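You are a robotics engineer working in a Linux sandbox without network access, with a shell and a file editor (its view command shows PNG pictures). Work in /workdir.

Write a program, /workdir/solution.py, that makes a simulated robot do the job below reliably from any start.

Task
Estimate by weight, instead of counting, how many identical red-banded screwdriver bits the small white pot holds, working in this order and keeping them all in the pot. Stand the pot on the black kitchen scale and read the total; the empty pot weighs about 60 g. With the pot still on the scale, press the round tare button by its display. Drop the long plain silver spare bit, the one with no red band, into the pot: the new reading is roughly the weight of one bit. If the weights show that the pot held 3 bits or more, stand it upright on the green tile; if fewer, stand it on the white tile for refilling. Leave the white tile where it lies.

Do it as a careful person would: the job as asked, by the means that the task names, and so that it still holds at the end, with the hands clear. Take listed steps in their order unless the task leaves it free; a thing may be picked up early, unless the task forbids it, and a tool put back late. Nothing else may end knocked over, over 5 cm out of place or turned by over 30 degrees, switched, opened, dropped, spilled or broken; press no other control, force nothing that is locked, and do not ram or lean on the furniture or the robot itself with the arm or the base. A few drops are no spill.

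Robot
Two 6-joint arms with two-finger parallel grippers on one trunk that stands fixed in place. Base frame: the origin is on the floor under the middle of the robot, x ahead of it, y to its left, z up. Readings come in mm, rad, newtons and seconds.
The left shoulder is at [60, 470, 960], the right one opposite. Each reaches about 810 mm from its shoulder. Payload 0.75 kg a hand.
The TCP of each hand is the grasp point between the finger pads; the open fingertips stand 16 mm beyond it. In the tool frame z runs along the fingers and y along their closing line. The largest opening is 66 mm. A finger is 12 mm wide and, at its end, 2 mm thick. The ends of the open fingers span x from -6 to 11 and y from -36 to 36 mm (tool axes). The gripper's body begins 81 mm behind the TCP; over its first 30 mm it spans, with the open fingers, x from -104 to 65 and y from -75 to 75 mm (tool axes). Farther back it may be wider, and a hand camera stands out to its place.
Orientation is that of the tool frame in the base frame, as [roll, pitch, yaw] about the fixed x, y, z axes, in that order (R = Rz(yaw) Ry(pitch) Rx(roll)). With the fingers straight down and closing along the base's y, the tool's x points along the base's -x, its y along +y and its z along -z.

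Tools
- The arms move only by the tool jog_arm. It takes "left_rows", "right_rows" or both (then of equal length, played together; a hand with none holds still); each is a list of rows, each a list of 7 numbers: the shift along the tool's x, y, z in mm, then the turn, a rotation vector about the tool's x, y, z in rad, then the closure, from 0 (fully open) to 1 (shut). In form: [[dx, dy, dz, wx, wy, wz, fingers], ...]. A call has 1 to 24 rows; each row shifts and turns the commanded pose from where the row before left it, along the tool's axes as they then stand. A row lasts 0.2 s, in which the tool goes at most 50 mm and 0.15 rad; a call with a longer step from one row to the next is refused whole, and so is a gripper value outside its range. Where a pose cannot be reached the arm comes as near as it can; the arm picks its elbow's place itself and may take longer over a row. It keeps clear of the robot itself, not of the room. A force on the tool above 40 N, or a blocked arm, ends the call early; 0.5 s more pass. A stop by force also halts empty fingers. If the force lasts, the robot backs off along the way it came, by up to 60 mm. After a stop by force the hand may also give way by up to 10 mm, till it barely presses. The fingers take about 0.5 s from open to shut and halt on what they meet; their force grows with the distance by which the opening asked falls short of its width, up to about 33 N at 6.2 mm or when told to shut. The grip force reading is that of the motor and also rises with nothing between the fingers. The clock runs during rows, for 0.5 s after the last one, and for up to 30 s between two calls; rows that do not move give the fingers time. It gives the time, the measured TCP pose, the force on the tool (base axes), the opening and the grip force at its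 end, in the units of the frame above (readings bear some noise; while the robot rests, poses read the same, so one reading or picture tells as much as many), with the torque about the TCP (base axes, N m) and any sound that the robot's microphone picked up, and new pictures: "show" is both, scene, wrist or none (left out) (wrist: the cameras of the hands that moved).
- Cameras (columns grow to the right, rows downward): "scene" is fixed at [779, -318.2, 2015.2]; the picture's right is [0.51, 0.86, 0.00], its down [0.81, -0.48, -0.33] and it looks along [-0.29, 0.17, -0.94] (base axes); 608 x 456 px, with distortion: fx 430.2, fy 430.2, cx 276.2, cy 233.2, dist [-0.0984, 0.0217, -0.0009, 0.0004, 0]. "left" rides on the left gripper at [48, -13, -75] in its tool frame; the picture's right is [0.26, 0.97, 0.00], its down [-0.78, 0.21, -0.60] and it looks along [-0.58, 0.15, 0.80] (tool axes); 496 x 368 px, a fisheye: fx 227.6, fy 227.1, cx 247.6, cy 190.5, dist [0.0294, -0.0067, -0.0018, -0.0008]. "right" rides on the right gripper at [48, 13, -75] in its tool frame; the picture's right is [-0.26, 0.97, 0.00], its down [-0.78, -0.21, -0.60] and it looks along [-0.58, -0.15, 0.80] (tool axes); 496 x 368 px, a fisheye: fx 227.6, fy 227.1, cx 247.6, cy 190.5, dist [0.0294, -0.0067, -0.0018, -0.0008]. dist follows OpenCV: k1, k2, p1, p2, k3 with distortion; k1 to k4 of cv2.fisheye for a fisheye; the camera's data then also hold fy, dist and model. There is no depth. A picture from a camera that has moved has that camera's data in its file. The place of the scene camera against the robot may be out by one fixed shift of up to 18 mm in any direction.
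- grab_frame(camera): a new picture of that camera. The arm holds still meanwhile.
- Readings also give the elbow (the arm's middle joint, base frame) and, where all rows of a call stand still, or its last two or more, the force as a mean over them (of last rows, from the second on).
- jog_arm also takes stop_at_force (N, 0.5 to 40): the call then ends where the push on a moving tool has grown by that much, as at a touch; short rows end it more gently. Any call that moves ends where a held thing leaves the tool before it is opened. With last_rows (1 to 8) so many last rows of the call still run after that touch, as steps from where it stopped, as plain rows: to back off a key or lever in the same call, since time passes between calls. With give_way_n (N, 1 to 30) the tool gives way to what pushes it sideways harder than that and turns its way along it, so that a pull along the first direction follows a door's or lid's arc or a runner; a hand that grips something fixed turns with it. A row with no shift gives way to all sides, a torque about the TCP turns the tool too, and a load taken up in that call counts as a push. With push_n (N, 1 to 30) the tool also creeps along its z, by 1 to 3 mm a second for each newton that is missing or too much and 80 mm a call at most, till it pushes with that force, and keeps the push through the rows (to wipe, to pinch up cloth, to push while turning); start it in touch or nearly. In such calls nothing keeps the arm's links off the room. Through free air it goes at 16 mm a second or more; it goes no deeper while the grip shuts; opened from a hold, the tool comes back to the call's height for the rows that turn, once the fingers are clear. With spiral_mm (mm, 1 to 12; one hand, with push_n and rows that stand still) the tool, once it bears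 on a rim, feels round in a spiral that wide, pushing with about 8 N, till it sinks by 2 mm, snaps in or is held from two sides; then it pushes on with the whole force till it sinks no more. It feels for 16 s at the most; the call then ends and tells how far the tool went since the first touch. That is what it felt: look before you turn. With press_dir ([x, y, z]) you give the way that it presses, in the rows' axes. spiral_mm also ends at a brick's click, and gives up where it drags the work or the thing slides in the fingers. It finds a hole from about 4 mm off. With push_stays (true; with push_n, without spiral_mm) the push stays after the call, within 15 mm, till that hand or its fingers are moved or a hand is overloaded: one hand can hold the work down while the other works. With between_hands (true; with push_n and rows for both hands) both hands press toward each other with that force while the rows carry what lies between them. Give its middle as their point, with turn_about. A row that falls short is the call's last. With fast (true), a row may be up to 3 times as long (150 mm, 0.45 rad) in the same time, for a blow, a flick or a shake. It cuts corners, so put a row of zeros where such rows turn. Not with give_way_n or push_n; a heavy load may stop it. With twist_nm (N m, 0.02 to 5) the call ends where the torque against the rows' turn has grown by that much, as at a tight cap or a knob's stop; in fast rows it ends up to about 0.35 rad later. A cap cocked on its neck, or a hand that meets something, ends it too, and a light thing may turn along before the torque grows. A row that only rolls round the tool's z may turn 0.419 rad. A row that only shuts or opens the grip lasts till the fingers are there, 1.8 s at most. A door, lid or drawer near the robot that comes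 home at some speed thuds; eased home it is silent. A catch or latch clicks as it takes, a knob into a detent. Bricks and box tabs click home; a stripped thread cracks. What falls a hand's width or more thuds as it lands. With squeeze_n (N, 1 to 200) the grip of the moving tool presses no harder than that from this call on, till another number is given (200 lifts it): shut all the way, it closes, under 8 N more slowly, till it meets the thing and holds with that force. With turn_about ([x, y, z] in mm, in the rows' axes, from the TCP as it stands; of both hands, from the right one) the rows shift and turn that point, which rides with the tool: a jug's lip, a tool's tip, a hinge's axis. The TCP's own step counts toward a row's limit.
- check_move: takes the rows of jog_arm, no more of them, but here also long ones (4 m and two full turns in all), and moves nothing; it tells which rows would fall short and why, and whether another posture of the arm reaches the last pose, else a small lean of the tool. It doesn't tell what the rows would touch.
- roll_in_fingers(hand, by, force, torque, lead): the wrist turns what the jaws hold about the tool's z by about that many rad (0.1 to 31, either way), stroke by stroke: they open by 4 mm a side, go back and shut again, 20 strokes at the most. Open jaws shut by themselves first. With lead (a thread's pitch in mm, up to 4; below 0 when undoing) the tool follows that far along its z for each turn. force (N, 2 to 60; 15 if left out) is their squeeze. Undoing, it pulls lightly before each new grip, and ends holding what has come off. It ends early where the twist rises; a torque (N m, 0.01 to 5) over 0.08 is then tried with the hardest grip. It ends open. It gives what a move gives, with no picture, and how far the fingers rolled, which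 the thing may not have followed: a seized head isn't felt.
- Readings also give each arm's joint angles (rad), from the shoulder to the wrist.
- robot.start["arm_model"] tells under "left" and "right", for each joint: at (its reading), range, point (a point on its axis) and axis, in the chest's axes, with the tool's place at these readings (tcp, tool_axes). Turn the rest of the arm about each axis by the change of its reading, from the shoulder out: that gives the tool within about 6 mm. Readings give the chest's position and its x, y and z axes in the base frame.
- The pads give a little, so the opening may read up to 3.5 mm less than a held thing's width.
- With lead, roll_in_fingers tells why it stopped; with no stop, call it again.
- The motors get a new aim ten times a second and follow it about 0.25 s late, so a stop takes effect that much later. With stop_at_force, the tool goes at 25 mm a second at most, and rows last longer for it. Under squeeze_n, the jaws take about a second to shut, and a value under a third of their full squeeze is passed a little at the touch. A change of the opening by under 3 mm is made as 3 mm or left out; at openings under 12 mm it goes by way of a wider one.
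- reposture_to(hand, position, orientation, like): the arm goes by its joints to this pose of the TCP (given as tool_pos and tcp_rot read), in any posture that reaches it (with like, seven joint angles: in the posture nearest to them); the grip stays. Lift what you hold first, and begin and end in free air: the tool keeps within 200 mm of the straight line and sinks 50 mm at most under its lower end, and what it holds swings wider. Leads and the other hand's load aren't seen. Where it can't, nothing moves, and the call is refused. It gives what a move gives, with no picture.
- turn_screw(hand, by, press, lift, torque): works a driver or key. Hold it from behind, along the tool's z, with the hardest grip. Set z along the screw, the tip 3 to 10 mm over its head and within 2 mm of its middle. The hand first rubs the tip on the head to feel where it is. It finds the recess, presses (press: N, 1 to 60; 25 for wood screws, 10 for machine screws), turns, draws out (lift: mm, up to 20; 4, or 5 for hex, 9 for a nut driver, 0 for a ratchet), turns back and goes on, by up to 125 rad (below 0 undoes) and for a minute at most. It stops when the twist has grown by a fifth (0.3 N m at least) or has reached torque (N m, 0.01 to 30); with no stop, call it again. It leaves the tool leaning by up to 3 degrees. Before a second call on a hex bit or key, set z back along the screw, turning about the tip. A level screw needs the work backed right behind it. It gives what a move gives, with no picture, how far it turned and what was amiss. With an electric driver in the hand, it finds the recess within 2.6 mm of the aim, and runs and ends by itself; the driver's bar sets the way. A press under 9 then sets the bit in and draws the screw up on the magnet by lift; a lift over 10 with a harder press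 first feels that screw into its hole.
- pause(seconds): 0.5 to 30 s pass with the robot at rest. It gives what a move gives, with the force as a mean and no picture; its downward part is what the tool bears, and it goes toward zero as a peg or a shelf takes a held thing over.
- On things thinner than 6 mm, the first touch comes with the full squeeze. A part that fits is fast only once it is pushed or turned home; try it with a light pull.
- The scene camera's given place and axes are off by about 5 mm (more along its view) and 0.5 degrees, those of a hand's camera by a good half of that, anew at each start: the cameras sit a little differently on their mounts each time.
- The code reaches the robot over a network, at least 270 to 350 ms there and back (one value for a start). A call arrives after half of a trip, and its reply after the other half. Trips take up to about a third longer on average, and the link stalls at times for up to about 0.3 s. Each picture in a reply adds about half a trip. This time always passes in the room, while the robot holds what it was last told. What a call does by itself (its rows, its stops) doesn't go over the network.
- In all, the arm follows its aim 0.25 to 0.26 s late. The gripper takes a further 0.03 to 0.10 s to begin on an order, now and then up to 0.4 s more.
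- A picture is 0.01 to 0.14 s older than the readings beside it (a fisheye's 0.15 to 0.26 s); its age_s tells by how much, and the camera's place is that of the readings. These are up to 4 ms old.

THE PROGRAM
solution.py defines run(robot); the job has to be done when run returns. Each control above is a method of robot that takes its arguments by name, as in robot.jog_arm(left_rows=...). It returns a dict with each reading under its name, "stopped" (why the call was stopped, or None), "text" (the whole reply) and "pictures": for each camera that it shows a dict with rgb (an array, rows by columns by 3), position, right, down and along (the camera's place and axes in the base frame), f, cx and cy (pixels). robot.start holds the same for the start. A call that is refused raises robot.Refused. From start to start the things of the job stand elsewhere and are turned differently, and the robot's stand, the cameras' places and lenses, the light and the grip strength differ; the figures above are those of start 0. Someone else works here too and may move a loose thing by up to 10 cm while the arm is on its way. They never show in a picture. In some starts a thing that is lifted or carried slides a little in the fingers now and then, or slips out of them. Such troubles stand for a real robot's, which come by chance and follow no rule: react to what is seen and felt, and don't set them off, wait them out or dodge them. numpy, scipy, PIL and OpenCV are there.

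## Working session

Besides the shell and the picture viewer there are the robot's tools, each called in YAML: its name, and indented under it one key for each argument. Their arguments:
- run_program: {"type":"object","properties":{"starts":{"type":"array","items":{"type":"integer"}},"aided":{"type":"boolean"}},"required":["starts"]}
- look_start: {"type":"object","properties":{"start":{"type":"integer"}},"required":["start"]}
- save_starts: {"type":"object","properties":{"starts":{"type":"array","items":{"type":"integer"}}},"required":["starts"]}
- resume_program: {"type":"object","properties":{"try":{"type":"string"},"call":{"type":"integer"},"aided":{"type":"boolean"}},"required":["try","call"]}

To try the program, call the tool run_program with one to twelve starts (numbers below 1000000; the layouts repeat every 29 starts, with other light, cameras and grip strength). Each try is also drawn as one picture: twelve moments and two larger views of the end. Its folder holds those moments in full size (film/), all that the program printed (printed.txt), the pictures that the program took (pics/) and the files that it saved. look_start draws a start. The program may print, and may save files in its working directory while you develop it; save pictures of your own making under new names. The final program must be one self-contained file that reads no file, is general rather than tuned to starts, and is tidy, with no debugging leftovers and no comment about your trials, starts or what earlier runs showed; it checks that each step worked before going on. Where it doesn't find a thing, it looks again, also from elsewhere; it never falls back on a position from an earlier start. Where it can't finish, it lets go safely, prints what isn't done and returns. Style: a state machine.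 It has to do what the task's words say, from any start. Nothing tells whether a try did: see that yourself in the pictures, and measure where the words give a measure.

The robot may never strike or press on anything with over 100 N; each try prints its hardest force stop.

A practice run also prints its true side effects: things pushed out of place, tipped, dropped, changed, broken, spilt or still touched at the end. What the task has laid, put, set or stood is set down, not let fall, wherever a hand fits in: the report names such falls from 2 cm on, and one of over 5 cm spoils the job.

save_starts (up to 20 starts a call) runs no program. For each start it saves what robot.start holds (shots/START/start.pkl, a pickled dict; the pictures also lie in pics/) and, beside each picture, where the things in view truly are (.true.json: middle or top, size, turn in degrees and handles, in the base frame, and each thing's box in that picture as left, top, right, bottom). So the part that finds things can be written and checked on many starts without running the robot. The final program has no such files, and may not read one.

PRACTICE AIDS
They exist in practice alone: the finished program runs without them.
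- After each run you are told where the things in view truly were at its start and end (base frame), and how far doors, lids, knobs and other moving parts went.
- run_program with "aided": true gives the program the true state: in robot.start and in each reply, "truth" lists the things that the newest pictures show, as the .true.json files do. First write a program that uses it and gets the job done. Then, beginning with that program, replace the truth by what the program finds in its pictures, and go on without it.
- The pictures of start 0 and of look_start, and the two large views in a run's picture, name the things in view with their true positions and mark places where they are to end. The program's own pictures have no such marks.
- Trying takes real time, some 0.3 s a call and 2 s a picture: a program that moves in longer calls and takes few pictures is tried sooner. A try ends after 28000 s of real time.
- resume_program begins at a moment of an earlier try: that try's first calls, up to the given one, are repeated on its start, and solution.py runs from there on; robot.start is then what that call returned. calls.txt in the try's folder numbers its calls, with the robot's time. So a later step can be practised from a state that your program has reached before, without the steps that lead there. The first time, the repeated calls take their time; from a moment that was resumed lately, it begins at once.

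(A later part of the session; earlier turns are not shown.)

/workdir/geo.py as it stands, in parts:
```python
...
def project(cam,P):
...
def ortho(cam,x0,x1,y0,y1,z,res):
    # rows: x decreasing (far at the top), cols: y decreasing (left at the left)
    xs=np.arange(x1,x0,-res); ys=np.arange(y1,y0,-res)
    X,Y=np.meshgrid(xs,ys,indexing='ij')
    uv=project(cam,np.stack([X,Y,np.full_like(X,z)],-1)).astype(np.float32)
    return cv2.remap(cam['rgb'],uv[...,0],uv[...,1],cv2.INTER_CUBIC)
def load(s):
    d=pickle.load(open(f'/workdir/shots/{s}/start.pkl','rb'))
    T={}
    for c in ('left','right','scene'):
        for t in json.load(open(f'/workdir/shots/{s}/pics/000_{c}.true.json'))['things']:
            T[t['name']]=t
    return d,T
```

View /tmp/a.png

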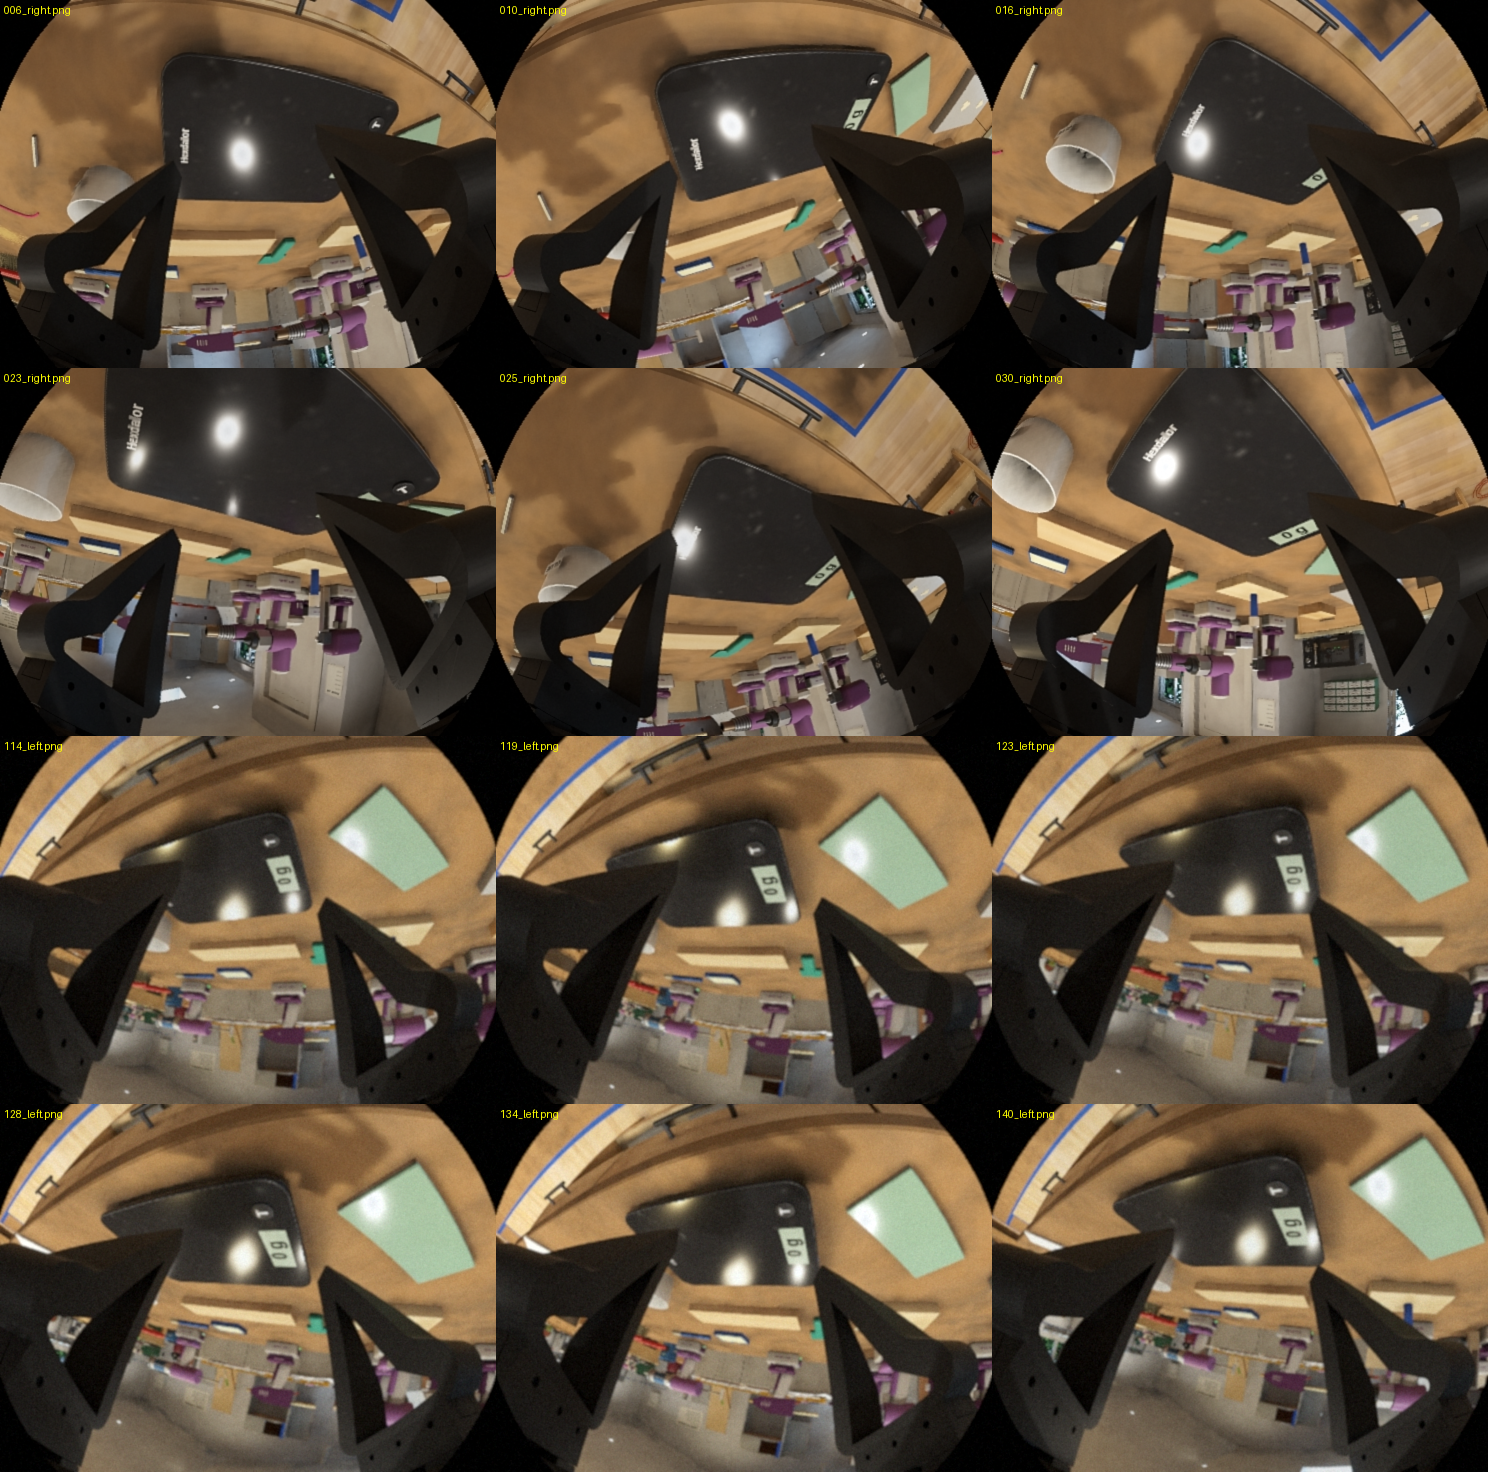

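```bash
cd /workdir; cat > cal.py <<'E'
import pickle,numpy as np,cv2,sys
from geo import project
from kin import *
from scipy.optimize import least_squares
from PIL import Image
np.set_printoptions(precision=1,suppress=True,linewidth=200)
def rr(sx,sy,r,step=6):
    P=[];N=[]
    for k,(a,b) in enumerate([(1,1),(-1,1),(-1,-1),(1,-1)]):
        if r>0:
            for t in np.linspace(0,np.pi/2,6)+k*np.pi/2: P.append([a*(sx/2-r)+r*np.cos(t),b*(sy/2-r)+r*np.sin(t)]);N.append([np.cos(t),np.sin(t)])
    m=max(r,2)+1
    for s in (1,-1):
        for u in np.linspace(-sx/2+m,sx/2-m,int(sx/step)): P.append([u,s*sy/2]);N.append([0,s])
        for u in np.linspace(-sy/2+m,sy/2-m,int(sy/step)): P.append([s*sx/2,u]);N.append([s,0])
    return np.array(P),np.array(N,float)
def place(PN,c,z,yaw=0):
    y=np.radians(yaw);M=np.array([[np.cos(y),np.sin(y)],[-np.sin(y),np.cos(y)]])
    return np.c_[PN[0]@M+c[:2],np.full(len(PN[0]),z)],np.c_[PN[1]@M,np.zeros(len(PN[0]))]
def moved(cam,x):
    R=Rot.from_rotvec(x[3:6]/1000).as_matrix()
    return dict(cam,position=cam['position']+x[:3],right=R@cam['right'],down=R@cam['down'],along=R@cam['along'])
def model(T,eye,sh):
    out=[]
    c=np.array(T['kitchen scale pan']['top'])[:2]+[0,18]
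    P,N=place(rr(170,220,sh[0]),c,878); far=((P-eye)*N).sum(1)>10
    out.append((P[far],N[far],-1))
    out.append((*place(rr(sh[1],sh[2],0,3),c+[sh[3],sh[4]],878+sh[5]),1))
    for n in('green subway tile','white subway tile'):
        if n in T:
            P,N=place(rr(150,sh[6],0),np.array(T[n]['centre']),868,T[n]['yaw']); out.append((P,N,1))
    return out
def fingers(h):
    m=np.zeros((368,496),np.uint8)
    for p in ([(176,152),(188,172),(168,368),(0,368),(0,235),(60,225),(100,195)],[(304,118),(440,138),(496,138),(496,368),(400,368),(304,150)]):
        p=np.array(p); 
        if h=='left': p[:,0]=495-p[:,0]
        cv2.fillPoly(m,[p],1)
    Y,X=np.mgrid[:368,:496]; m[np.hypot(X-248,Y-184)>240]=1; m[:3]=1;m[-3:]=1
    return cv2.dilate(m,np.ones((5,5)))
def match(cam,parts,g,mask,rng):
    out=[]
    for P,N,pol in parts:
        uv=project(cam,P); t=project(cam,P+np.cross([0,0,1],N)*.5)-uv; n=np.c_[t[:,1],-t[:,0]]; n/=np.linalg.norm(n,axis=1)[:,None]
        n*=np.sign(((project(cam,P+N*.5)-uv)*n).sum(1))[:,None]
        s=np.arange(-rng-1,rng+1.01,.5); X=(uv[:,None]+n[:,None]*s[None,:,None]).astype(np.float32)
        v=cv2.remap(g,X[...,0],X[...,1],cv2.INTER_LINEAR); bad=cv2.remap(mask,X[...,0],X[...,1],cv2.INTER_NEAREST,borderValue=1)>0
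        d=(v[:,:-4]-v[:,4:])*pol; d[bad[:,:-4]|bad[:,4:]]=0; s=s[2:-2]
        k=np.clip((d*np.exp(-.5*(s/rng)**2)).argmax(1),1,len(s)-2); i=np.arange(len(k))
        a,b,c=d[i,k-1],d[i,k],d[i,k+1]; off=s[k]+.5*np.clip(.5*(a-c)/np.minimum(a-2*b+c,-1e-6),-1,1)
        out.append((uv+n*off[:,None],n,(b>12)&~bad[:,len(s)//2]))
    return out
SH=np.array([20,64,26,0,86,0,74.])
def fitcam(cam,h,T,sh=SH,x=None):
    g=cv2.GaussianBlur(cam['rgb'][...,1:].astype(np.float32).mean(2),(0,0),.8); mask=fingers(h)
    x=np.zeros(6) if x is None else x
    for rng in (16,12,8,5,3,3):
        c=moved(cam,x); parts=model(T,c['position'],sh); M=match(c,parts,g,mask,rng)
        P=np.vstack([p[0] for p in parts]); U,n,ok=[np.concatenate(z) for z in zip(*M)]
        f=lambda x: np.r_[((project(moved(cam,x),P[ok])-U[ok])*n[ok]).sum(1),x[:3]/20,x[3:]/100]
        r=least_squares(f,x,loss='cauchy',f_scale=rng/5); x=r.x
    return x,np.median(np.abs(r.fun)),ok.sum(),(c['position'],U,n,ok)
if __name__=='__main__':
  OUT=[]
  for s in (1,3,5,8):
    S,L=pickle.load(open(f'runs/004_start{s}/log.pkl','rb')); T={t['name']:t for t in S['truth']}; ims=[]
    for e in L:
        if e['pic'] is None: continue
        h=e['h']; cam=e['pic']['pictures'][h]
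        x,r,n,M=fitcam(cam,h,T); q=np.array(e['r'][h+'_joint angles'])[J]
        p=np.array(e['r'][h+'_tool_pos']); R=Rot.from_euler('xyz',e['r'][h+'_tcp_rot']).as_matrix()
        dt=x[:3]+np.cross(x[3:]/1000,p-cam['position']); az=np.arctan2(R[0,1]*-1,R[1,1])
        az=np.arctan2(p[1]-(470 if h=='left' else -470),p[0]-60); A=Rot.from_euler('z',-az).as_matrix()
        print(s,h[0],'tcp err(rad,lat,z)',A@dt,'rot deg arm',np.degrees(A@x[3:]/1000),'tool',np.degrees(R.T@x[3:]/1000),'res %.2f'%r,n,'q',(q*100).astype(int))
        OUT.append((s,h,cam,T,x,M,q,p,R))
        im=cam['rgb'].copy()
        for P,N,pol in model(T,cam['position'],SH):
            for u in project(moved(cam,x),P): cv2.circle(im,tuple(np.int32(u*16)),10,(255,0,0),-1,cv2.LINE_AA,4)
        ims.append(im)
    Image.fromarray(np.vstack([np.hstack(ims[i:i+3]) for i in (0,3,9,12)])).save(f'/tmp/c{s}.png')
  pickle.dump(OUT,open('cal.pkl','wb'))
E
python3 cal.py
```

```text
1 r tcp err(rad,lat,z) [-6.6 -0.4  3. ] rot deg arm [ 0.4 -1.1  2.9] tool [-1.4 -0.9 -2.6] res 0.14 58 q [ 63  62  96   4 122   4]
1 r tcp err(rad,lat,z) [-2.7 -0.5  3. ] rot deg arm [ 0.5 -0.9  3.1] tool [-1.2 -0.9 -2.9] res 0.21 135 q [ 58  80  66  15 137 -34]
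1 r tcp err(rad,lat,z) [-0.3  6.   1.8] rot deg arm [-0.9 -0.6  1.8] tool [-0.2 -0.6 -2. ] res 0.17 79 q [ 62  66 105   1  81 -12]
1 r tcp err(rad,lat,z) [-4.2 -0.7  4. ] rot deg arm [ 0.1 -0.4  2.6] tool [-1.4 -0.6 -2.1] res 0.15 92 q [ 60  61 103   9  92 -32]
1 r tcp err(rad,lat,z) [-5.5  2.   1.7] rot deg arm [-0.6 -0.9  2.1] tool [-0.5 -0.9 -2.1] res 0.10 43 q [ 63  57 118  -1  84 -10]
1 r tcp err(rad,lat,z) [ 3.3  1.7 -1.9] rot deg arm [-1.1 -0.7  1.9] tool [-0.7 -0.7 -2. ] res 0.39 213 q [ 68  40 143 -18  59  53]
1 r tcp err(rad,lat,z) [-5.   2.6  4.3] rot deg arm [-0.2 -0.5  2. ] tool [-0.8 -0.4 -1.9] res 0.18 60 q [ 62  52 114   7  97  -6]
1 r tcp err(rad,lat,z) [-1.2  7.   2.1] rot deg arm [-0.3 -0.3  1.8] tool [-0.4 -0.4 -1.7] res 0.11 78 q [ 71  72  80 -14 131  42]
1 r tcp err(rad,lat,z) [-2.2 -1.1  2.6] rot deg arm [ 0.6 -0.3  3.1] tool [-1.6 -0.6 -2.7] res 0.21 85 q [ 60  68  78   2 130 -24]
1 l tcp err(rad,lat,z) [-3.9  1.8  2.3] rot deg arm [-0.2  0.8  0.7] tool [-0.1  0.9 -0.7] res 0.17 146 q [ 72  71  77  -4 135   4]
1 l tcp err(rad,lat,z) [-3.9  1.5 -2.3] rot deg arm [-0.5  0.8  0.2] tool [ 0.5  0.7 -0.5] res 0.30 167 q [ 71  45 137  -3  57 -39]
1 l tcp err(rad,lat,z) [-4.4  0.6  1.2] rot deg arm [-0.4  0.8  0.6] tool [-0.1  0.8 -0.6] res 0.22 171 q [ 75  69  81  -8 108  19]
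1 l tcp err(rad,lat,z) [-3.   0.4  0.7] rot deg arm [-0.4  1.1  0.5] tool [-0.4  1.  -0.7] res 0.29 166 q [ 70  55 123   3  78  32]
1 l tcp err(rad,lat,z) [-4.4  1.   1.8] rot deg arm [-0.1  0.8  0.9] tool [-0.1  0.8 -0.8] res 0.24 179 q [ 70  82  54  -3 143 -13]
1 l tcp err(rad,lat,z) [-3.6  0.1 -1. ] rot deg arm [-0.7  0.9 -0.2] tool [ 0.5  1.  -0.3] res 0.30 162 q [ 65  53 133  23  61  -5]
1 l tcp err(rad,lat,z) [-4.5  1.7  0.6] rot deg arm [-0.4  0.7  0.3] tool [ 0.3  0.8 -0.4] res 0.22 161 q [ 71  52 117  -4  94   0]
1 l tcp err(rad,lat,z) [-4.1  0.9  1.3] rot deg arm [-0.4  0.8  0.5] tool [-0.1  0.9 -0.6] res 0.22 166 q [ 70  72  80  -4 111  17]
1 l tcp err(rad,lat,z) [-5.7 -2.  -0.9] rot deg arm [-0.   0.2  0.7] tool [-0.4  0.2 -0.5] res 0.32 155 q [73 81 77 -9 85  8]
3 r tcp err(rad,lat,z) [-1.   2.6  6. ] rot deg arm [ 2.3 -1.  -5.2] tool [-0.7 -0.7  5.6] res 0.12 69 q [ 68  87  50  -4 146  12]
3 r tcp err(rad,lat,z) [6.1 0.1 2.6] rot deg arm [ 3.4 -1.1 -4. ] tool [-1.4 -0.8  5.1] res 0.29 164 q [ 64  57 113   2  92  31]
3 r tcp err(rad,lat,z) [-2.9 -6.1  2.3] rot deg arm [ 3.6 -1.6 -3.4] tool [-1.8 -2.2  4.4] res 0.08 51 q [ 62  73  72   0 135 -25]
3 r tcp err(rad,lat,z) [-1.4  2.1  4.9] rot deg arm [ 4.1 -1.9 -3.7] tool [-0.6 -1.1  5.7] res 0.08 75 q [ 73  78  88 -30  83  -1]
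3 r tcp err(rad,lat,z) [ 0.8 -4.7  0.9] rot deg arm [ 2.7 -1.  -3.7] tool [-1.4 -1.9  4.1] res 0.14 70 q [ 56  72  83  17 133 -28]
3 r tcp err(rad,lat,z) [-1.3  0.2  3.3] rot deg arm [ 3.2 -1.4 -4.2] tool [ 0.  -1.8  5.1] res 0.13 102 q [ 63  73  82   6 111 -53]
3 r tcp err(rad,lat,z) [-3.8 -7.7  5.1] rot deg arm [ 3.9 -0.4 -3.3] tool [-2.  -1.6  4.4] res 0.11 63 q [ 56  73  84  23 117 -31]
3 r tcp err(rad,lat,z) [-1.9  0.5  2.8] rot deg arm [ 3.1 -1.8 -4.3] tool [-0.  -1.8  5.3] res 0.15 85 q [ 66  72  87  -3 108 -42]
3 r tcp err(rad,lat,z) [ 0.8 -4.   0.8] rot deg arm [ 3.7 -2.5 -2.6] tool [-1.4 -2.3  4.4] res 0.09 50 q [ 68  71 107 -12  75   4]
3 l tcp err(rad,lat,z) [ 2.8 -6.8  1.2] rot deg arm [ 1.8 -2.1 -1.7] tool [-0.6 -2.4  2.1] res 0.18 158 q [ 74  53 106  -8 112  20]
3 l tcp err(rad,lat,z) [ 2.7 -6.   0.8] rot deg arm [ 1.8 -2.3 -1.7] tool [-0.6 -2.4  2.3] res 0.21 160 q [ 69  52 112   0 106  16]
3 l tcp err(rad,lat,z) [ 2.4 -6.3  2.1] rot deg arm [ 1.7 -2.1 -1.8] tool [-0.3 -2.2  2.4] res 0.19 159 q [ 72  53 113   0  97  17]
3 l tcp err(rad,lat,z) [ 2.7 -6.4  2.8] rot deg arm [ 1.8 -2.1 -1.7] tool [-0.2 -2.2  2.4] res 0.23 185 q [ 68  50 129   0  77  18]
3 l tcp err(rad,lat,z) [ 3.  -6.1  2. ] rot deg arm [ 1.8 -2.1 -1.6] tool [-0.4 -2.2  2.2] res 0.23 165 q [ 72  52 112   0 101  20]
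3 l tcp err(rad,lat,z) [-0.3 -7.   2.7] rot deg arm [ 2.  -2.5 -2.2] tool [-0.  -2.5  3. ] res 0.26 162 q [ 69  48 130   1  72  10]
3 l tcp err(rad,lat,z) [ 1.8 -6.7  2.9] rot deg arm [ 1.5 -2.  -1.8] tool [-0.2 -2.2  2.2] res 0.29 169 q [ 73  79  67  -5 126  23]
3 l tcp err(rad,lat,z) [16.6  0.6 13.9] rot deg arm [-6.3  7.7 -1.6] tool [ 3.2  9.3 -2.1] res 0.40 128 q [ 70  53 133  -2  68  36]
3 l tcp err(rad,lat,z) [ 2.  -6.3  1.4] rot deg arm [ 1.9 -2.3 -1.8] tool [-0.6 -2.3  2.5] res 0.19 140 q [ 68  58 110   5  96   6]
5 r tcp err(rad,lat,z) [2.1 5.5 2.3] rot deg arm [-3.1 -3.5  1. ] tool [ 2.2 -3.8 -1.7] res 0.23 102 q [ 60  88  53 -10 135  13]
5 r tcp err(rad,lat,z) [ 2.1 16.1  4.1] rot deg arm [-3.4 -2.9  1.5] tool [ 1.2 -3.4 -3. ] res 0.33 115 q [ 60  56 130 -16  62  32]
5 r tcp err(rad,lat,z) [1.9 7.6 1.8] rot deg arm [-3.6 -2.8  1. ] tool [ 2.7 -3.  -2.3] res 0.20 94 q [ 56  56 104   0 113   9]
5 r tcp err(rad,lat,z) [ 1.2  6.7 -1.1] rot deg arm [-3.8 -2.4 -0. ] tool [ 3.4 -2.5 -1.6] res 0.21 87 q [ 49  75  75  15 130   0]
5 r tcp err(rad,lat,z) [-0.4 -2.7  0.4] rot deg arm [-2.5 -1.9  2.6] tool [ 1.5 -1.2 -3.6] res 0.10 54 q [ 48  53 123  16  98 -34]
5 r tcp err(rad,lat,z) [ 5.4 10.4  2.5] rot deg arm [-2.8 -1.8  2.6] tool [ 0.8 -1.4 -3.9] res 0.12 53 q [ 51  48 146  18  54 -25]
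5 r tcp err(rad,lat,z) [ 3.  10.   0.8] rot deg arm [-3.4 -2.1  1.4] tool [ 2.4 -1.5 -3.1] res 0.14 44 q [ 50  46 137  17  75 -27]
5 r tcp err(rad,lat,z) [5.2 8.2 3.4] rot deg arm [-3.5 -2.4  0.8] tool [ 0.9 -3.7 -2. ] res 0.23 182 q [ 61  49 118  -9 102  69]
5 r tcp err(rad,lat,z) [1.7 6.1 0.9] rot deg arm [-3.4 -2.9  0.5] tool [ 3.  -3.  -1.6] res 0.14 83 q [ 56  71  77   0 133   3]
5 l tcp err(rad,lat,z) [-3.5 -3.3 -0.7] rot deg arm [ 1.7 -2.8 -2.1] tool [-0.7 -2.6  2.7] res 0.22 101 q [ 75  85  50   5 137  -3]
5 l tcp err(rad,lat,z) [-6.1 -3.1  4.6] rot deg arm [ 1.6 -2.  -0.8] tool [-1.  -1.7  1.8] res 0.12 83 q [ 70  76  86  19  96 -17]
5 l tcp err(rad,lat,z) [-4.7 -3.7  2.5] rot deg arm [ 1.8 -1.9 -1.3] tool [-0.4 -2.   2.1] res 0.13 95 q [ 78  64 114  -3  63   7]
5 l tcp err(rad,lat,z) [-5.5 -4.   4.6] rot deg arm [ 1.7 -2.1 -0.8] tool [-0.5 -2.   1.9] res 0.16 112 q [ 69  77  68  20 111   6]
5 l tcp err(rad,lat,z) [-7.  -1.6  4.7] rot deg arm [ 2.2 -2.1 -0.4] tool [-1.6 -1.6  2.1] res 0.10 99 q [ 66  59 116  36  73 -45]
5 l tcp err(rad,lat,z) [-6.3 -2.6  5.6] rot deg arm [ 1.8 -1.8 -1.4] tool [-1.3 -1.3  2.2] res 0.20 120 q [ 73  70  93   6  89 -43]
5 l tcp err(rad,lat,z) [-5.2 -6.3  6.4] rot deg arm [ 2.2 -1.4 -1.2] tool [-0.9 -1.5  2.4] res 0.17 114 q [79 90 51 -8 97 -1]
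5 l tcp err(rad,lat,z) [-6.6 -2.6  2.8] rot deg arm [ 1.7 -2.1 -1.3] tool [-0.1 -2.   2.2] res 0.13 97 q [ 74  59 125   8  55   8]
5 l tcp err(rad,lat,z) [-6.4 -5.1  4.9] rot deg arm [ 1.8 -1.6 -1.5] tool [-0.4 -1.7  2.3] res 0.23 109 q [78 77 85 -5 80  6]
8 r tcp err(rad,lat,z) [-2.8  1.1  0.9] rot deg arm [ 3.2  0.  -7.7] tool [0.4 1.  8.3] res 0.24 78 q [ 70  51 120 -16 100  27]
8 r tcp err(rad,lat,z) [-9.5 -2.9  2.4] rot deg arm [ 4.7  0.6 -6. ] tool [-0.2  0.4  7.6] res 0.31 169 q [ 62  55 108   8  89  43]
8 r tcp err(rad,lat,z) [-12.3  -6.3   3.4] rot deg arm [ 5.2  0.8 -6.4] tool [0.  0.8 8.3] res 0.26 131 q [ 62  44 138   0  62 -13]
8 r tcp err(rad,lat,z) [-8.2 -1.8  3.1] rot deg arm [ 3.8  1.  -6.7] tool [-0.5  0.3  7.7] res 0.22 109 q [ 56  52 118  16 100  16]
8 r tcp err(rad,lat,z) [-4.2 -6.  -4.5] rot deg arm [ 4.9 -1.2 -5.6] tool [ 0.1 -0.3  7.5] res 0.36 173 q [ 69  51 132 -30  58  31]
8 r tcp err(rad,lat,z) [-4.4 -8.9  0.9] rot deg arm [ 5.8  0.8 -5.3] tool [-0.8  1.5  7.7] res 0.42 180 q [66 67 94 -9 83 26]
8 r tcp err(rad,lat,z) [-14.1  -7.6   9.3] rot deg arm [ 4.7  2.2 -7. ] tool [-0.2  1.4  8.6] res 0.22 120 q [ 58  63 104  15  88 -19]
8 r tcp err(rad,lat,z) [-5.3 -7.9  0.4] rot deg arm [ 5.8  0.6 -5.1] tool [-0.8  1.1  7.7] res 0.31 167 q [64 70 88 -3 84 34]
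8 r tcp err(rad,lat,z) [-4.8 -5.9  3.5] rot deg arm [ 4.9  1.7 -6.2] tool [-0.8  0.7  8. ] res 0.10 85 q [ 57  50 127  20  80 -24]
8 l tcp err(rad,lat,z) [ 0.1 -1.2  5.3] rot deg arm [ 1.1 -2.2 -4.9] tool [ 2.4 -1.9  4.5] res 0.27 177 q [ 73  85  61  -5 106  27]
8 l tcp err(rad,lat,z) [-4.7 -4.3 11.6] rot deg arm [-1.4 -0.6 -6.6] tool [ 4.3 -1.1  5.2] res 0.13 89 q [ 77  81  70 -16 116  15]
8 l tcp err(rad,lat,z) [ 0.2 -2.1 11.5] rot deg arm [ 1.2 -2.7 -3.5] tool [ 1.  -2.4  3.8] res 0.27 124 q [ 68  68  92  11  93 -12]
8 l tcp err(rad,lat,z) [ 2.3 -2.8  4.4] rot deg arm [ 1.1 -0.7 -5.4] tool [ 1.9 -2.1  4.7] res 0.20 98 q [ 78  84  57 -23 107 -14]
8 l tcp err(rad,lat,z) [-0.1 -0.6  5.7] rot deg arm [ 1.5 -1.4 -3.4] tool [ 1.2 -1.7  3.3] res 0.29 135 q [ 77  65 112 -22  66  28]
8 l tcp err(rad,lat,z) [-5.  -4.   7.1] rot deg arm [ 2.2 -1.6 -1.3] tool [-1.6 -1.3  2.2] res 0.24 44 q [ 66  67  78  11 131  -9]
8 l tcp err(rad,lat,z) [-1.1 -7.2 10.8] rot deg arm [ 1.3 -2.8 -4.9] tool [ 1.3 -2.4  5.2] res 0.25 100 q [ 68  69  80   8 116   1]
8 l tcp err(rad,lat,z) [-17.8 -19.3  14.4] rot deg arm [ 5.  -4.2  2.6] tool [-5.8 -3.6  1.8] res 0.56 94 q [ 65  74  96  24  76 -29]
8 l tcp err(rad,lat,z) [-2.5 -0.4  8.8] rot deg arm [ 1.7 -2.  -3.2] tool [ 0.6 -2.2  3.5] res 0.20 87 q [ 72  45 137  -9  60   2]
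```

View /tmp/c5.png

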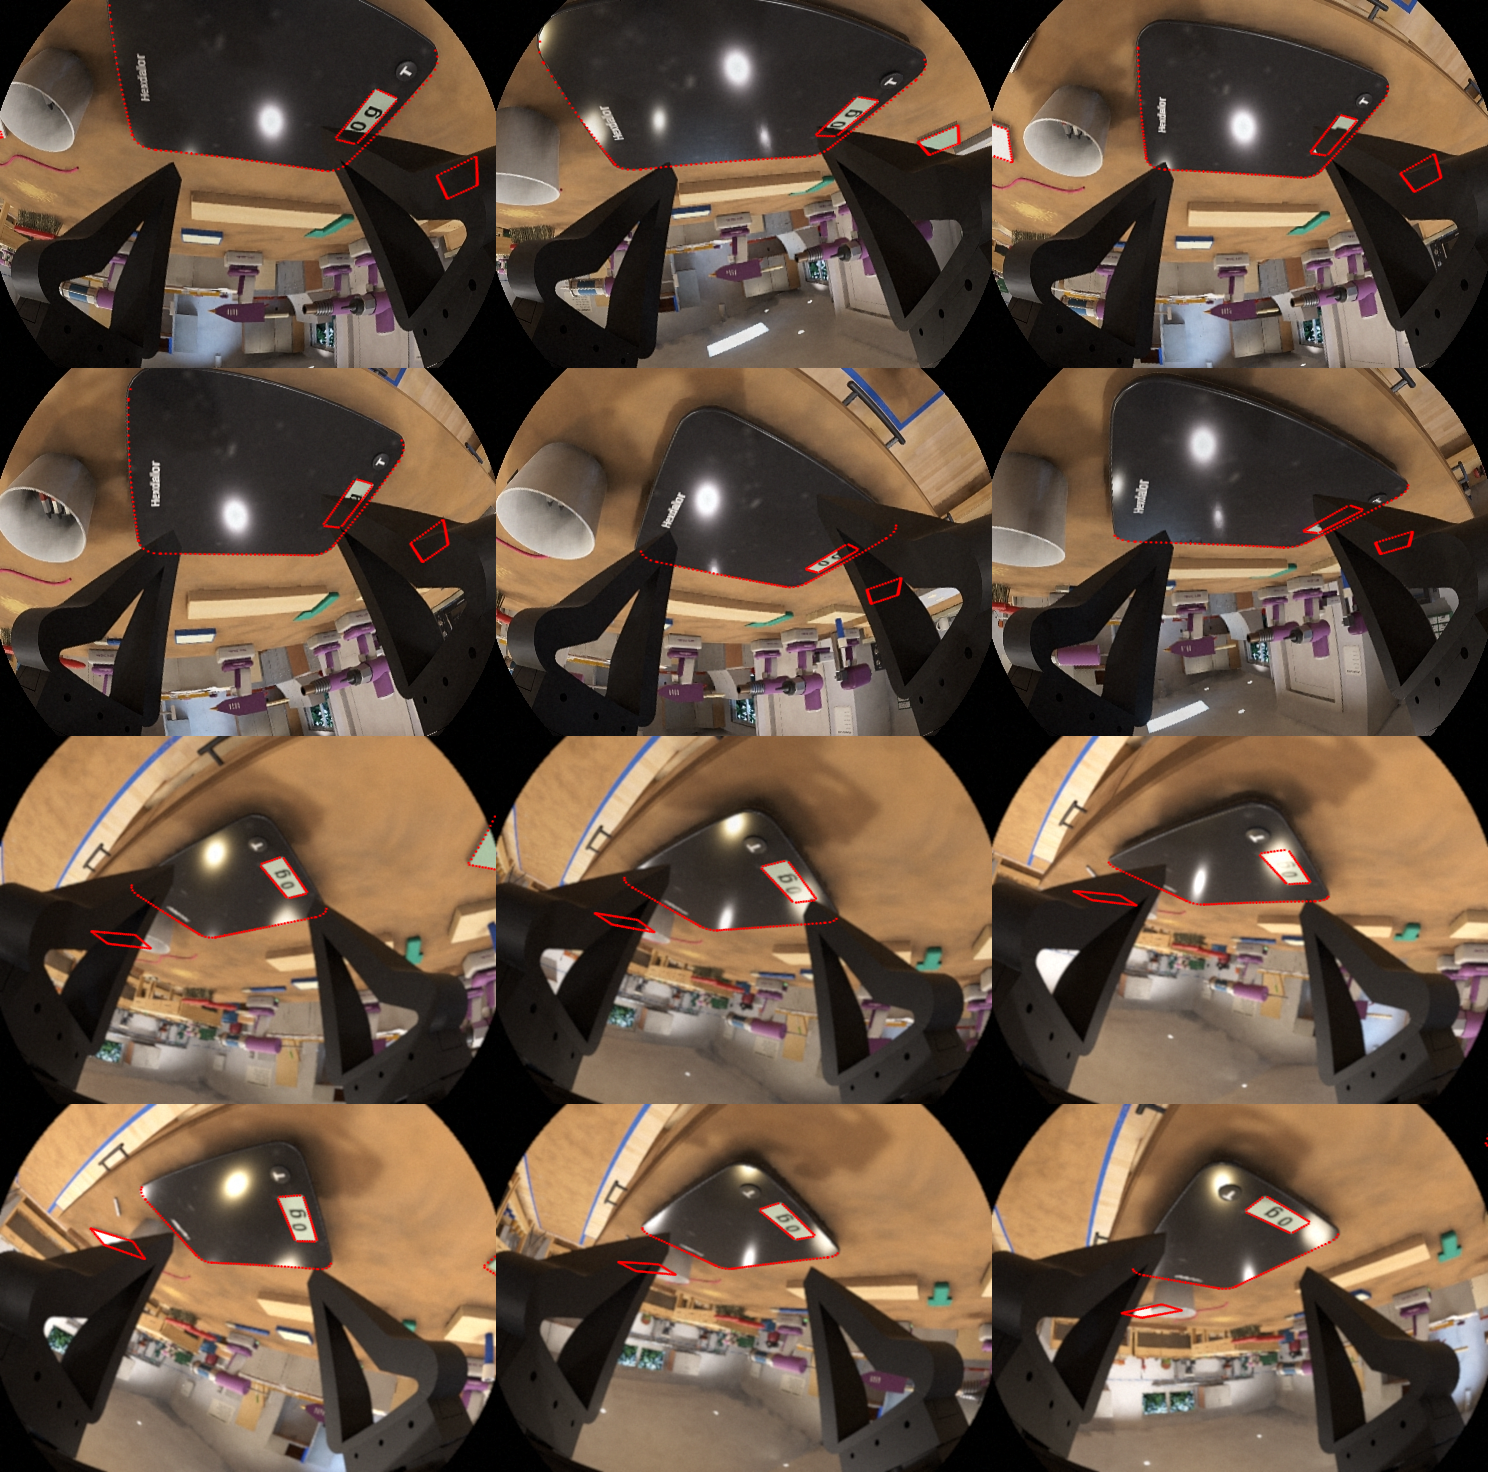

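```bash
cd /workdir; cat > cal2.py <<'E'
from cal import *
from geo import ortho
O=pickle.load(open('cal.pkl','rb'))
O=[o for o in O if o[5][3].sum()>125 and np.abs(o[4][3:]).max()<130 and o[0]!=8][:30]
sh=SH.copy(); X=[o[4] for o in O]
for it in range(3):
    Ms=[]
    for k,o in enumerate(O):
        X[k],r,n,M=fitcam(o[2],o[1],o[3],sh,X[k]); Ms.append(M)
    def f(v):
        out=[]
        for k,o in enumerate(O):
            eye,U,n,ok=Ms[k]; P=np.vstack([p[0] for p in model2(o[3],eye,v[:7],sh)])
            out.append(((project(moved(o[2],v[7+6*k:13+6*k]),P[ok])-U[ok])*n[ok]).sum(1))
        return np.concatenate(out)
    def model2(T,eye,s,s0):
        # same sampling as s0, deformed to s
        parts=model(T,eye,s0); c=np.array(T['kitchen scale pan']['top'])[:2]+[0,18]; out=[]
        P,N,p=parts[0]; out.append((P-N*((s[0]-s0[0])*(np.abs(N).sum(1)-1))[:,None],))
        P,N,p=parts[1]; out.append((P+N*[(s[1]-s0[1])/2,(s[2]-s0[2])/2,0]+[s[3]-s0[3],s[4]-s0[4],s[5]-s0[5]],))
        for P,N,p in parts[2:]: out.append((P+N*(s[6]-s0[6])/2,))
        return out
    r=least_squares(f,np.r_[sh,np.concatenate(X)],loss='cauchy',f_scale=.6,max_nfev=8); sh=r.x[:7]; print(np.round(sh,2).tolist(),np.median(np.abs(r.fun))); sh[6]=74
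ims=[]
for o,x in zip(O,X):
    if o[1]=='left' and o[0]==1:
        c=np.array(o[3]['kitchen scale pan']['top'])[:2]+[0,18]
        ims.append(ortho(moved(o[2],x),c[0]-90,c[0]+50,c[1]+55,c[1]+115,880,0.2))
Image.fromarray(np.hstack([np.mean(ims,0).astype(np.uint8)]+ims[:3])).save('/tmp/a.png')
E
time python3 cal2.py
python3 - <<'E'
from PIL import Image, ImageDraw
import numpy as np
p='/workdir/runs/003_start1/pics/'
M=Image.new('RGB',(1488,1656))
for i,f in enumerate(('008_right.png','011_right.png','038_right.png')):
    a=np.array(Image.open(p+f).convert('RGB')).astype(float); a=(255*(a/255)**.5).astype(np.uint8)
    im=Image.fromarray(a).crop((0,110,496,294+0)).resize((1488,552),Image.BICUBIC); d=ImageDraw.Draw(im)
    for x in range(0,496,20): d.line([(x*3+1,0),(x*3+1,552)],fill=(0,255,255) if x%100==0 else (0,90,255)); d.text((x*3+3,0),str(x),fill=(0,0,0))
    for y in range(120,294,20): d.line([(0,(y-110)*3+1),(1488,(y-110)*3+1)],fill=(0,90,255)); d.text((2,(y-110)*3),str(y),fill=(255,255,0))
    M.paste(im,(0,552*i))
M.save('/tmp/b.png')
E
```

```text
[20.76, 61.24, 24.93, 0.2, 86.19, 1.17, 73.66] 0.16528547198709004
[22.94, 60.58, 24.8, -0.07, 86.28, 1.73, 73.62] 0.13448851297893472
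[23.2, 60.61, 24.81, -0.04, 86.28, 1.7, 73.61] 0.12977052781225176
real	0m42.999s
user	0m44.777s
sys	0m0.376s
```

View /tmp/a.png

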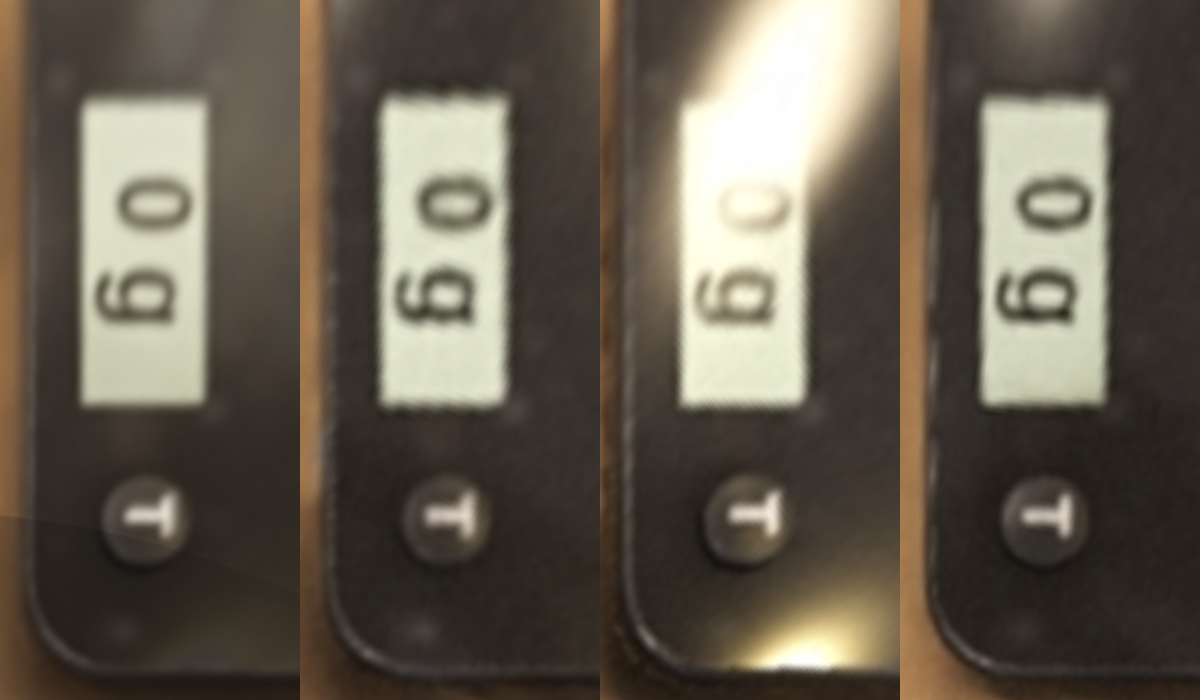

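View /tmp/b.png

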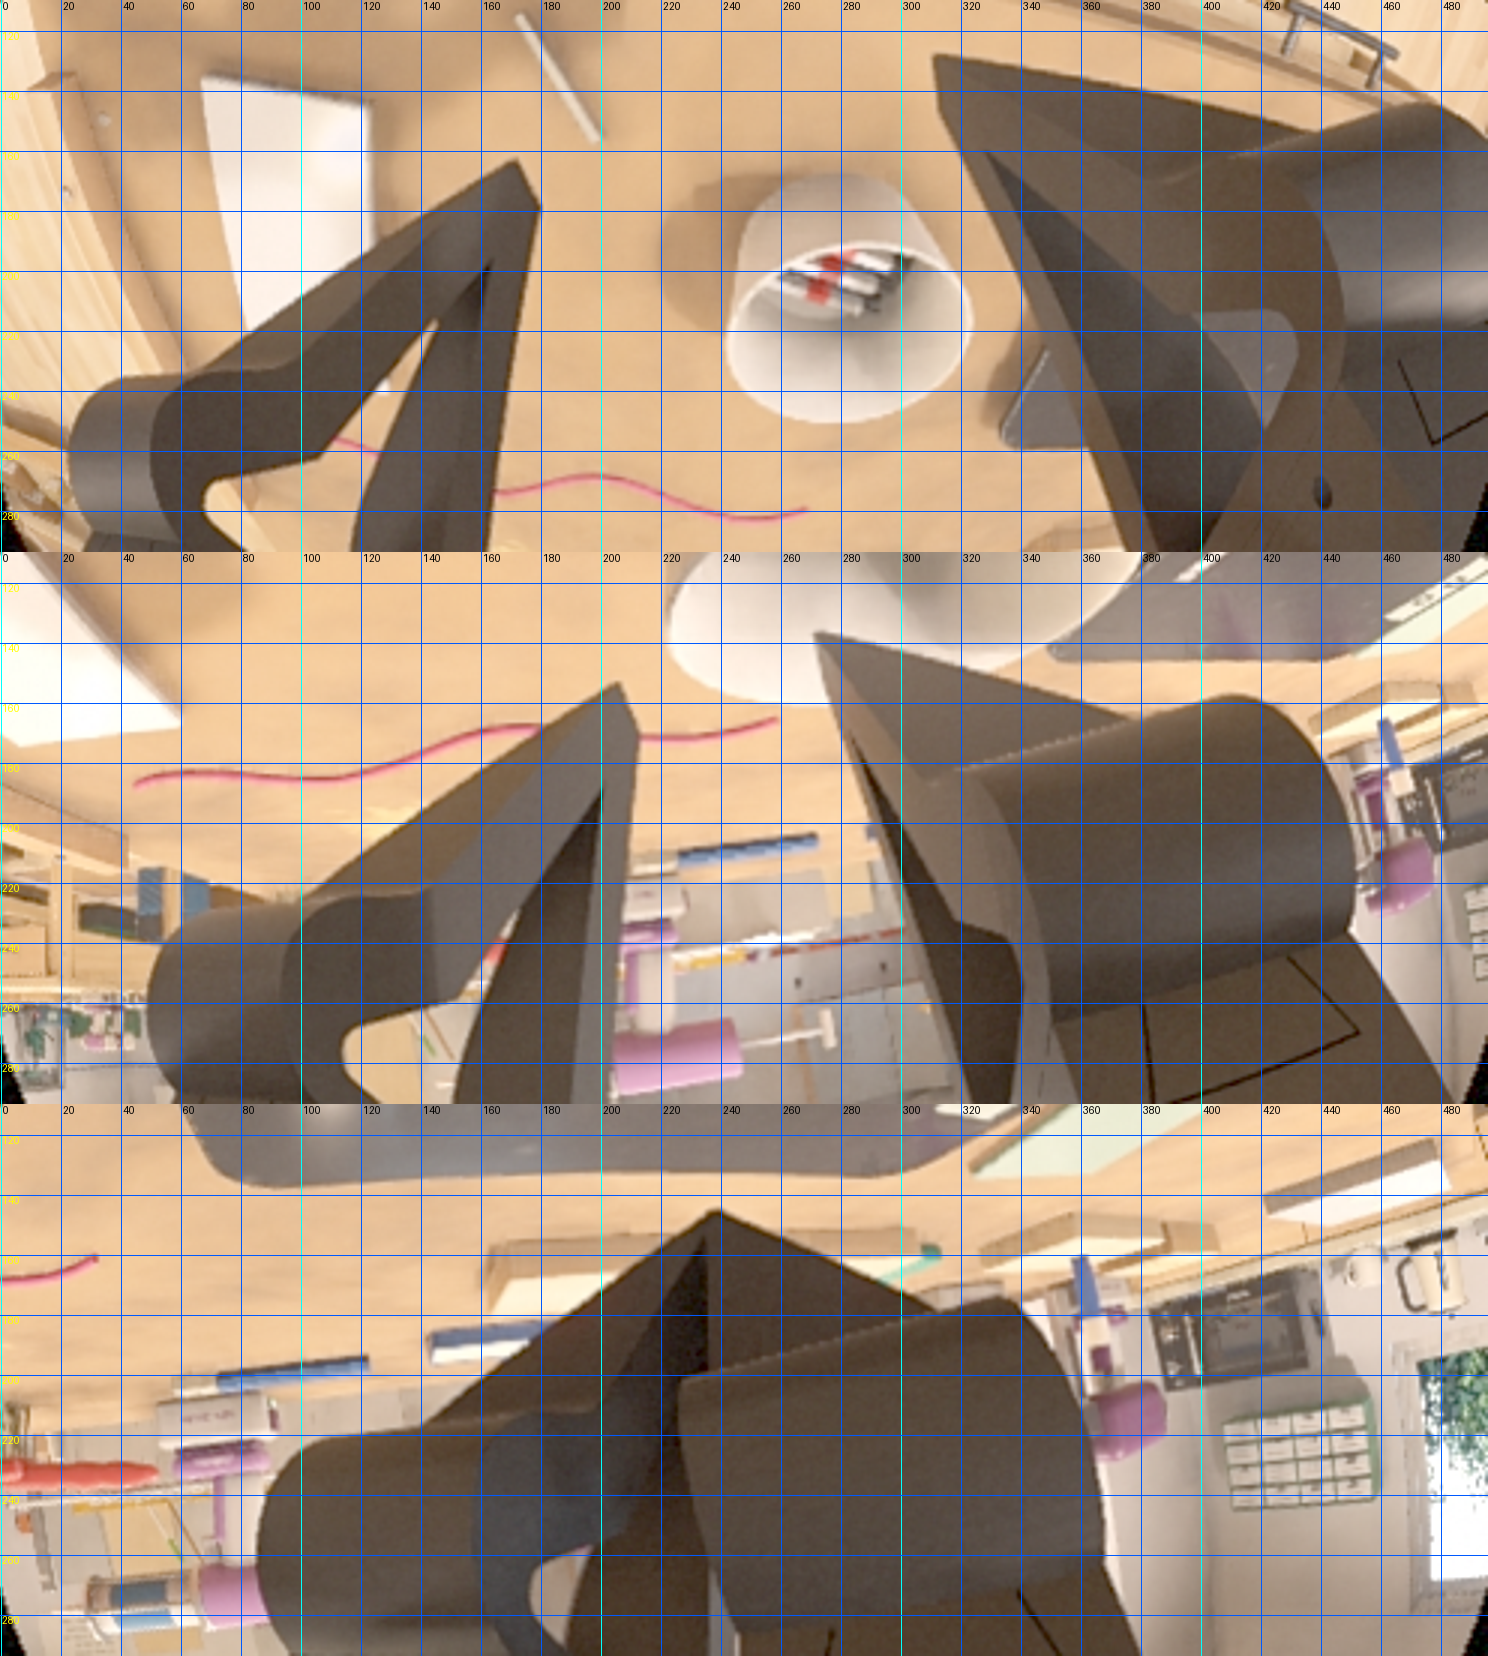

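```bash
cd /workdir; cat > fing.py <<'E'
import pickle,numpy as np,cv2
from geo import *
from scipy.spatial.transform import Rotation as Rot
from scipy.optimize import least_squares
from PIL import Image
np.set_printoptions(precision=2,suppress=True,linewidth=200)
def toolcam(S,h):
    c=S['pictures'][h]; p=np.array(S[h+'_tool_pos']); R=Rot.from_euler('xyz',S[h+'_tcp_rot']).as_matrix()
    return dict(c,position=R.T@(c['position']-p),right=R.T@c['right'],down=R.T@c['down'],along=R.T@c['along'])
if __name__=='__main__':
  for s in range(8):
    S=pickle.load(open(f'shots/{s}/start.pkl','rb'))
    for h in('right','left'):
        c=toolcam(S,h); print(s,h,c['position'],c['along'],c['right'],c['f'],c['cx'],c['cy'])
  S=pickle.load(open('shots/1/start.pkl','rb')); c=toolcam(S,'right')
  def tri(obs):
    f=lambda P: np.concatenate([project(c,[P[0],sg*(w/2+P[1])+P[3],P[2]])-uv for sg,w,uv in obs]+[[P[3]*.1]])
    r=least_squares(f,[0,0,0,0]); print(r.x,r.fun)
  tri([(-1,66,(172,162.5)),(-1,30,(206,153)),(1,66,(311,127.5)),(1,30,(271,136)),(1,0,(239,145))])
  tri([(-1,66,(179.5,178.5)),(-1,30,(212.5,169.5)),(1,66,(313,145)),(1,30,(274,153))])
  tri([(-1,66,(158,341)),(1,66,(392,318)),(-1,30,(197,341))])
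  tri([(-1,66,(96,232)),(-1,30,(143,222)),(-1,0,(197,211))])
  tri([(-1,66,(50,262)),(-1,30,(93,256)),(-1,0,(157,252)),(1,0,(228,235)),(1,66,(446,205))])
  tri([(1,30,(450,236)),(1,0,(368,262)),(-1,30,(52,275)),(-1,66,(24,278))])
  tri([(1,66,(473,143)),(1,30,(412,157)),(1,0,(331,174))])
  tri([(1,66,(410,162)),(1,30,(318,182)),(1,0,(230,200))])
  ims=[]
  for s in range(12):
    S=pickle.load(open(f'shots/{s}/start.pkl','rb'))
    for h in('right','left'):
        c=toolcam(S,h); a=(255*(c['rgb']/255)**.6).astype(np.uint8); im=cv2.resize(a,None,fx=2,fy=2,interpolation=cv2.INTER_CUBIC)
        for u in project(c,[[5.5,33,16],[5.5,-33,16],[-5.5,33,16],[-5.5,-33,16]]): cv2.circle(im,tuple(np.int32(u*2+.5)),2,(255,0,0),-1)
        ims.append(im[220:400,300:700])
  Image.fromarray(np.vstack([np.hstack(ims[i:i+4]) for i in range(0,24,4)])).save('/tmp/a.png')
E
python3 fing.py
```

```text
0 right [ 48.56  13.26 -74.14] [-0.58 -0.15  0.8 ] [-0.26  0.97 -0.  ] 227.6 247.6 190.5
0 left [ 47.76 -13.08 -75.5 ] [-0.58  0.15  0.8 ] [ 0.26  0.97 -0.  ] 227.6 247.6 190.5
1 right [ 48.38  12.16 -73.93] [-0.58 -0.15  0.8 ] [-0.26  0.97 -0.  ] 227.6 247.6 190.5
1 left [ 48.63 -12.13 -75.22] [-0.58  0.15  0.8 ] [ 0.26  0.97 -0.  ] 227.6 247.6 190.5
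2 right [ 48.3   12.31 -74.01] [-0.58 -0.15  0.8 ] [-0.26  0.97  0.  ] 227.6 247.6 190.5
2 left [ 48.31 -11.81 -75.21] [-0.58  0.15  0.8 ] [ 0.26  0.97 -0.  ] 227.6 247.6 190.5
3 right [ 48.91  13.47 -73.86] [-0.58 -0.15  0.8 ] [-0.26  0.97 -0.  ] 227.6 247.6 190.5
3 left [ 47.17 -12.93 -75.51] [-0.58  0.15  0.8 ] [ 0.26  0.97 -0.  ] 227.6 247.6 190.5
4 right [ 48.79  13.2  -73.97] [-0.58 -0.15  0.8 ] [-0.26  0.97 -0.  ] 227.6 247.6 190.5
4 left [ 47.16 -12.9  -75.53] [-0.58  0.15  0.8 ] [ 0.26  0.97 -0.  ] 227.6 247.6 190.5
5 right [ 48.56  11.87 -73.91] [-0.58 -0.15  0.8 ] [-0.26  0.97 -0.  ] 227.6 247.6 190.5
5 left [ 48.36 -11.78 -75.49] [-0.58  0.15  0.8 ] [0.26 0.97 0.  ] 227.6 247.6 190.5
6 right [ 48.27  13.37 -74.05] [-0.58 -0.15  0.8 ] [-0.26  0.97  0.  ] 227.6 247.6 190.5
6 left [ 47.73 -13.43 -75.44] [-0.58  0.15  0.8 ] [0.25 0.97 0.  ] 227.6 247.6 190.5
7 right [ 48.57  13.2  -74.1 ] [-0.58 -0.15  0.8 ] [-0.26  0.97 -0.  ] 227.6 247.6 190.5
7 left [ 47.3  -13.53 -75.19] [-0.58  0.15  0.8 ] [ 0.25  0.97 -0.  ] 227.6 247.6 190.5
[ 7.4   0.36 19.09 -3.02] [-0.16 -0.4  -0.03 -0.31 -0.02  0.68  0.45  0.63 -0.31 -0.65 -0.3 ]
[-0.81 -0.13 17.68 -2.97] [-0.65 -1.42  0.05 -0.88 -0.03  0.96  0.49  1.2  -0.3 ]
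[-33.57  11.72 -50.53  -2.58] [-0.08  0.85 -1.04 -3.18 -0.04  2.81 -0.26]
[ 18.72   7.33 -36.62   0.  ] [-0.31 -0.98  0.22  0.13  0.05  0.66  0.  ]
[ 25.36   6.02 -53.26  -2.56] [ -1.08  -0.15   1.38   3.11  -0.21   0.93   1.31   7.7   -3.52 -11.23  -0.26]
[ 20.36  25.92 -56.85  -3.82] [-1.56 -4.53 -1.24 -4.18 -1.44 11.08 -0.18  4.81 -0.38]
[ 26.86  20.47 -44.36  -0.  ] [ 1.45  0.17 -1.92  0.04  0.76 -0.2  -0.  ]
[ 25.44   3.09 -43.82  -0.  ] [ 0.23 -0.25 -0.48 -0.06  0.33  0.3  -0.  ]
```

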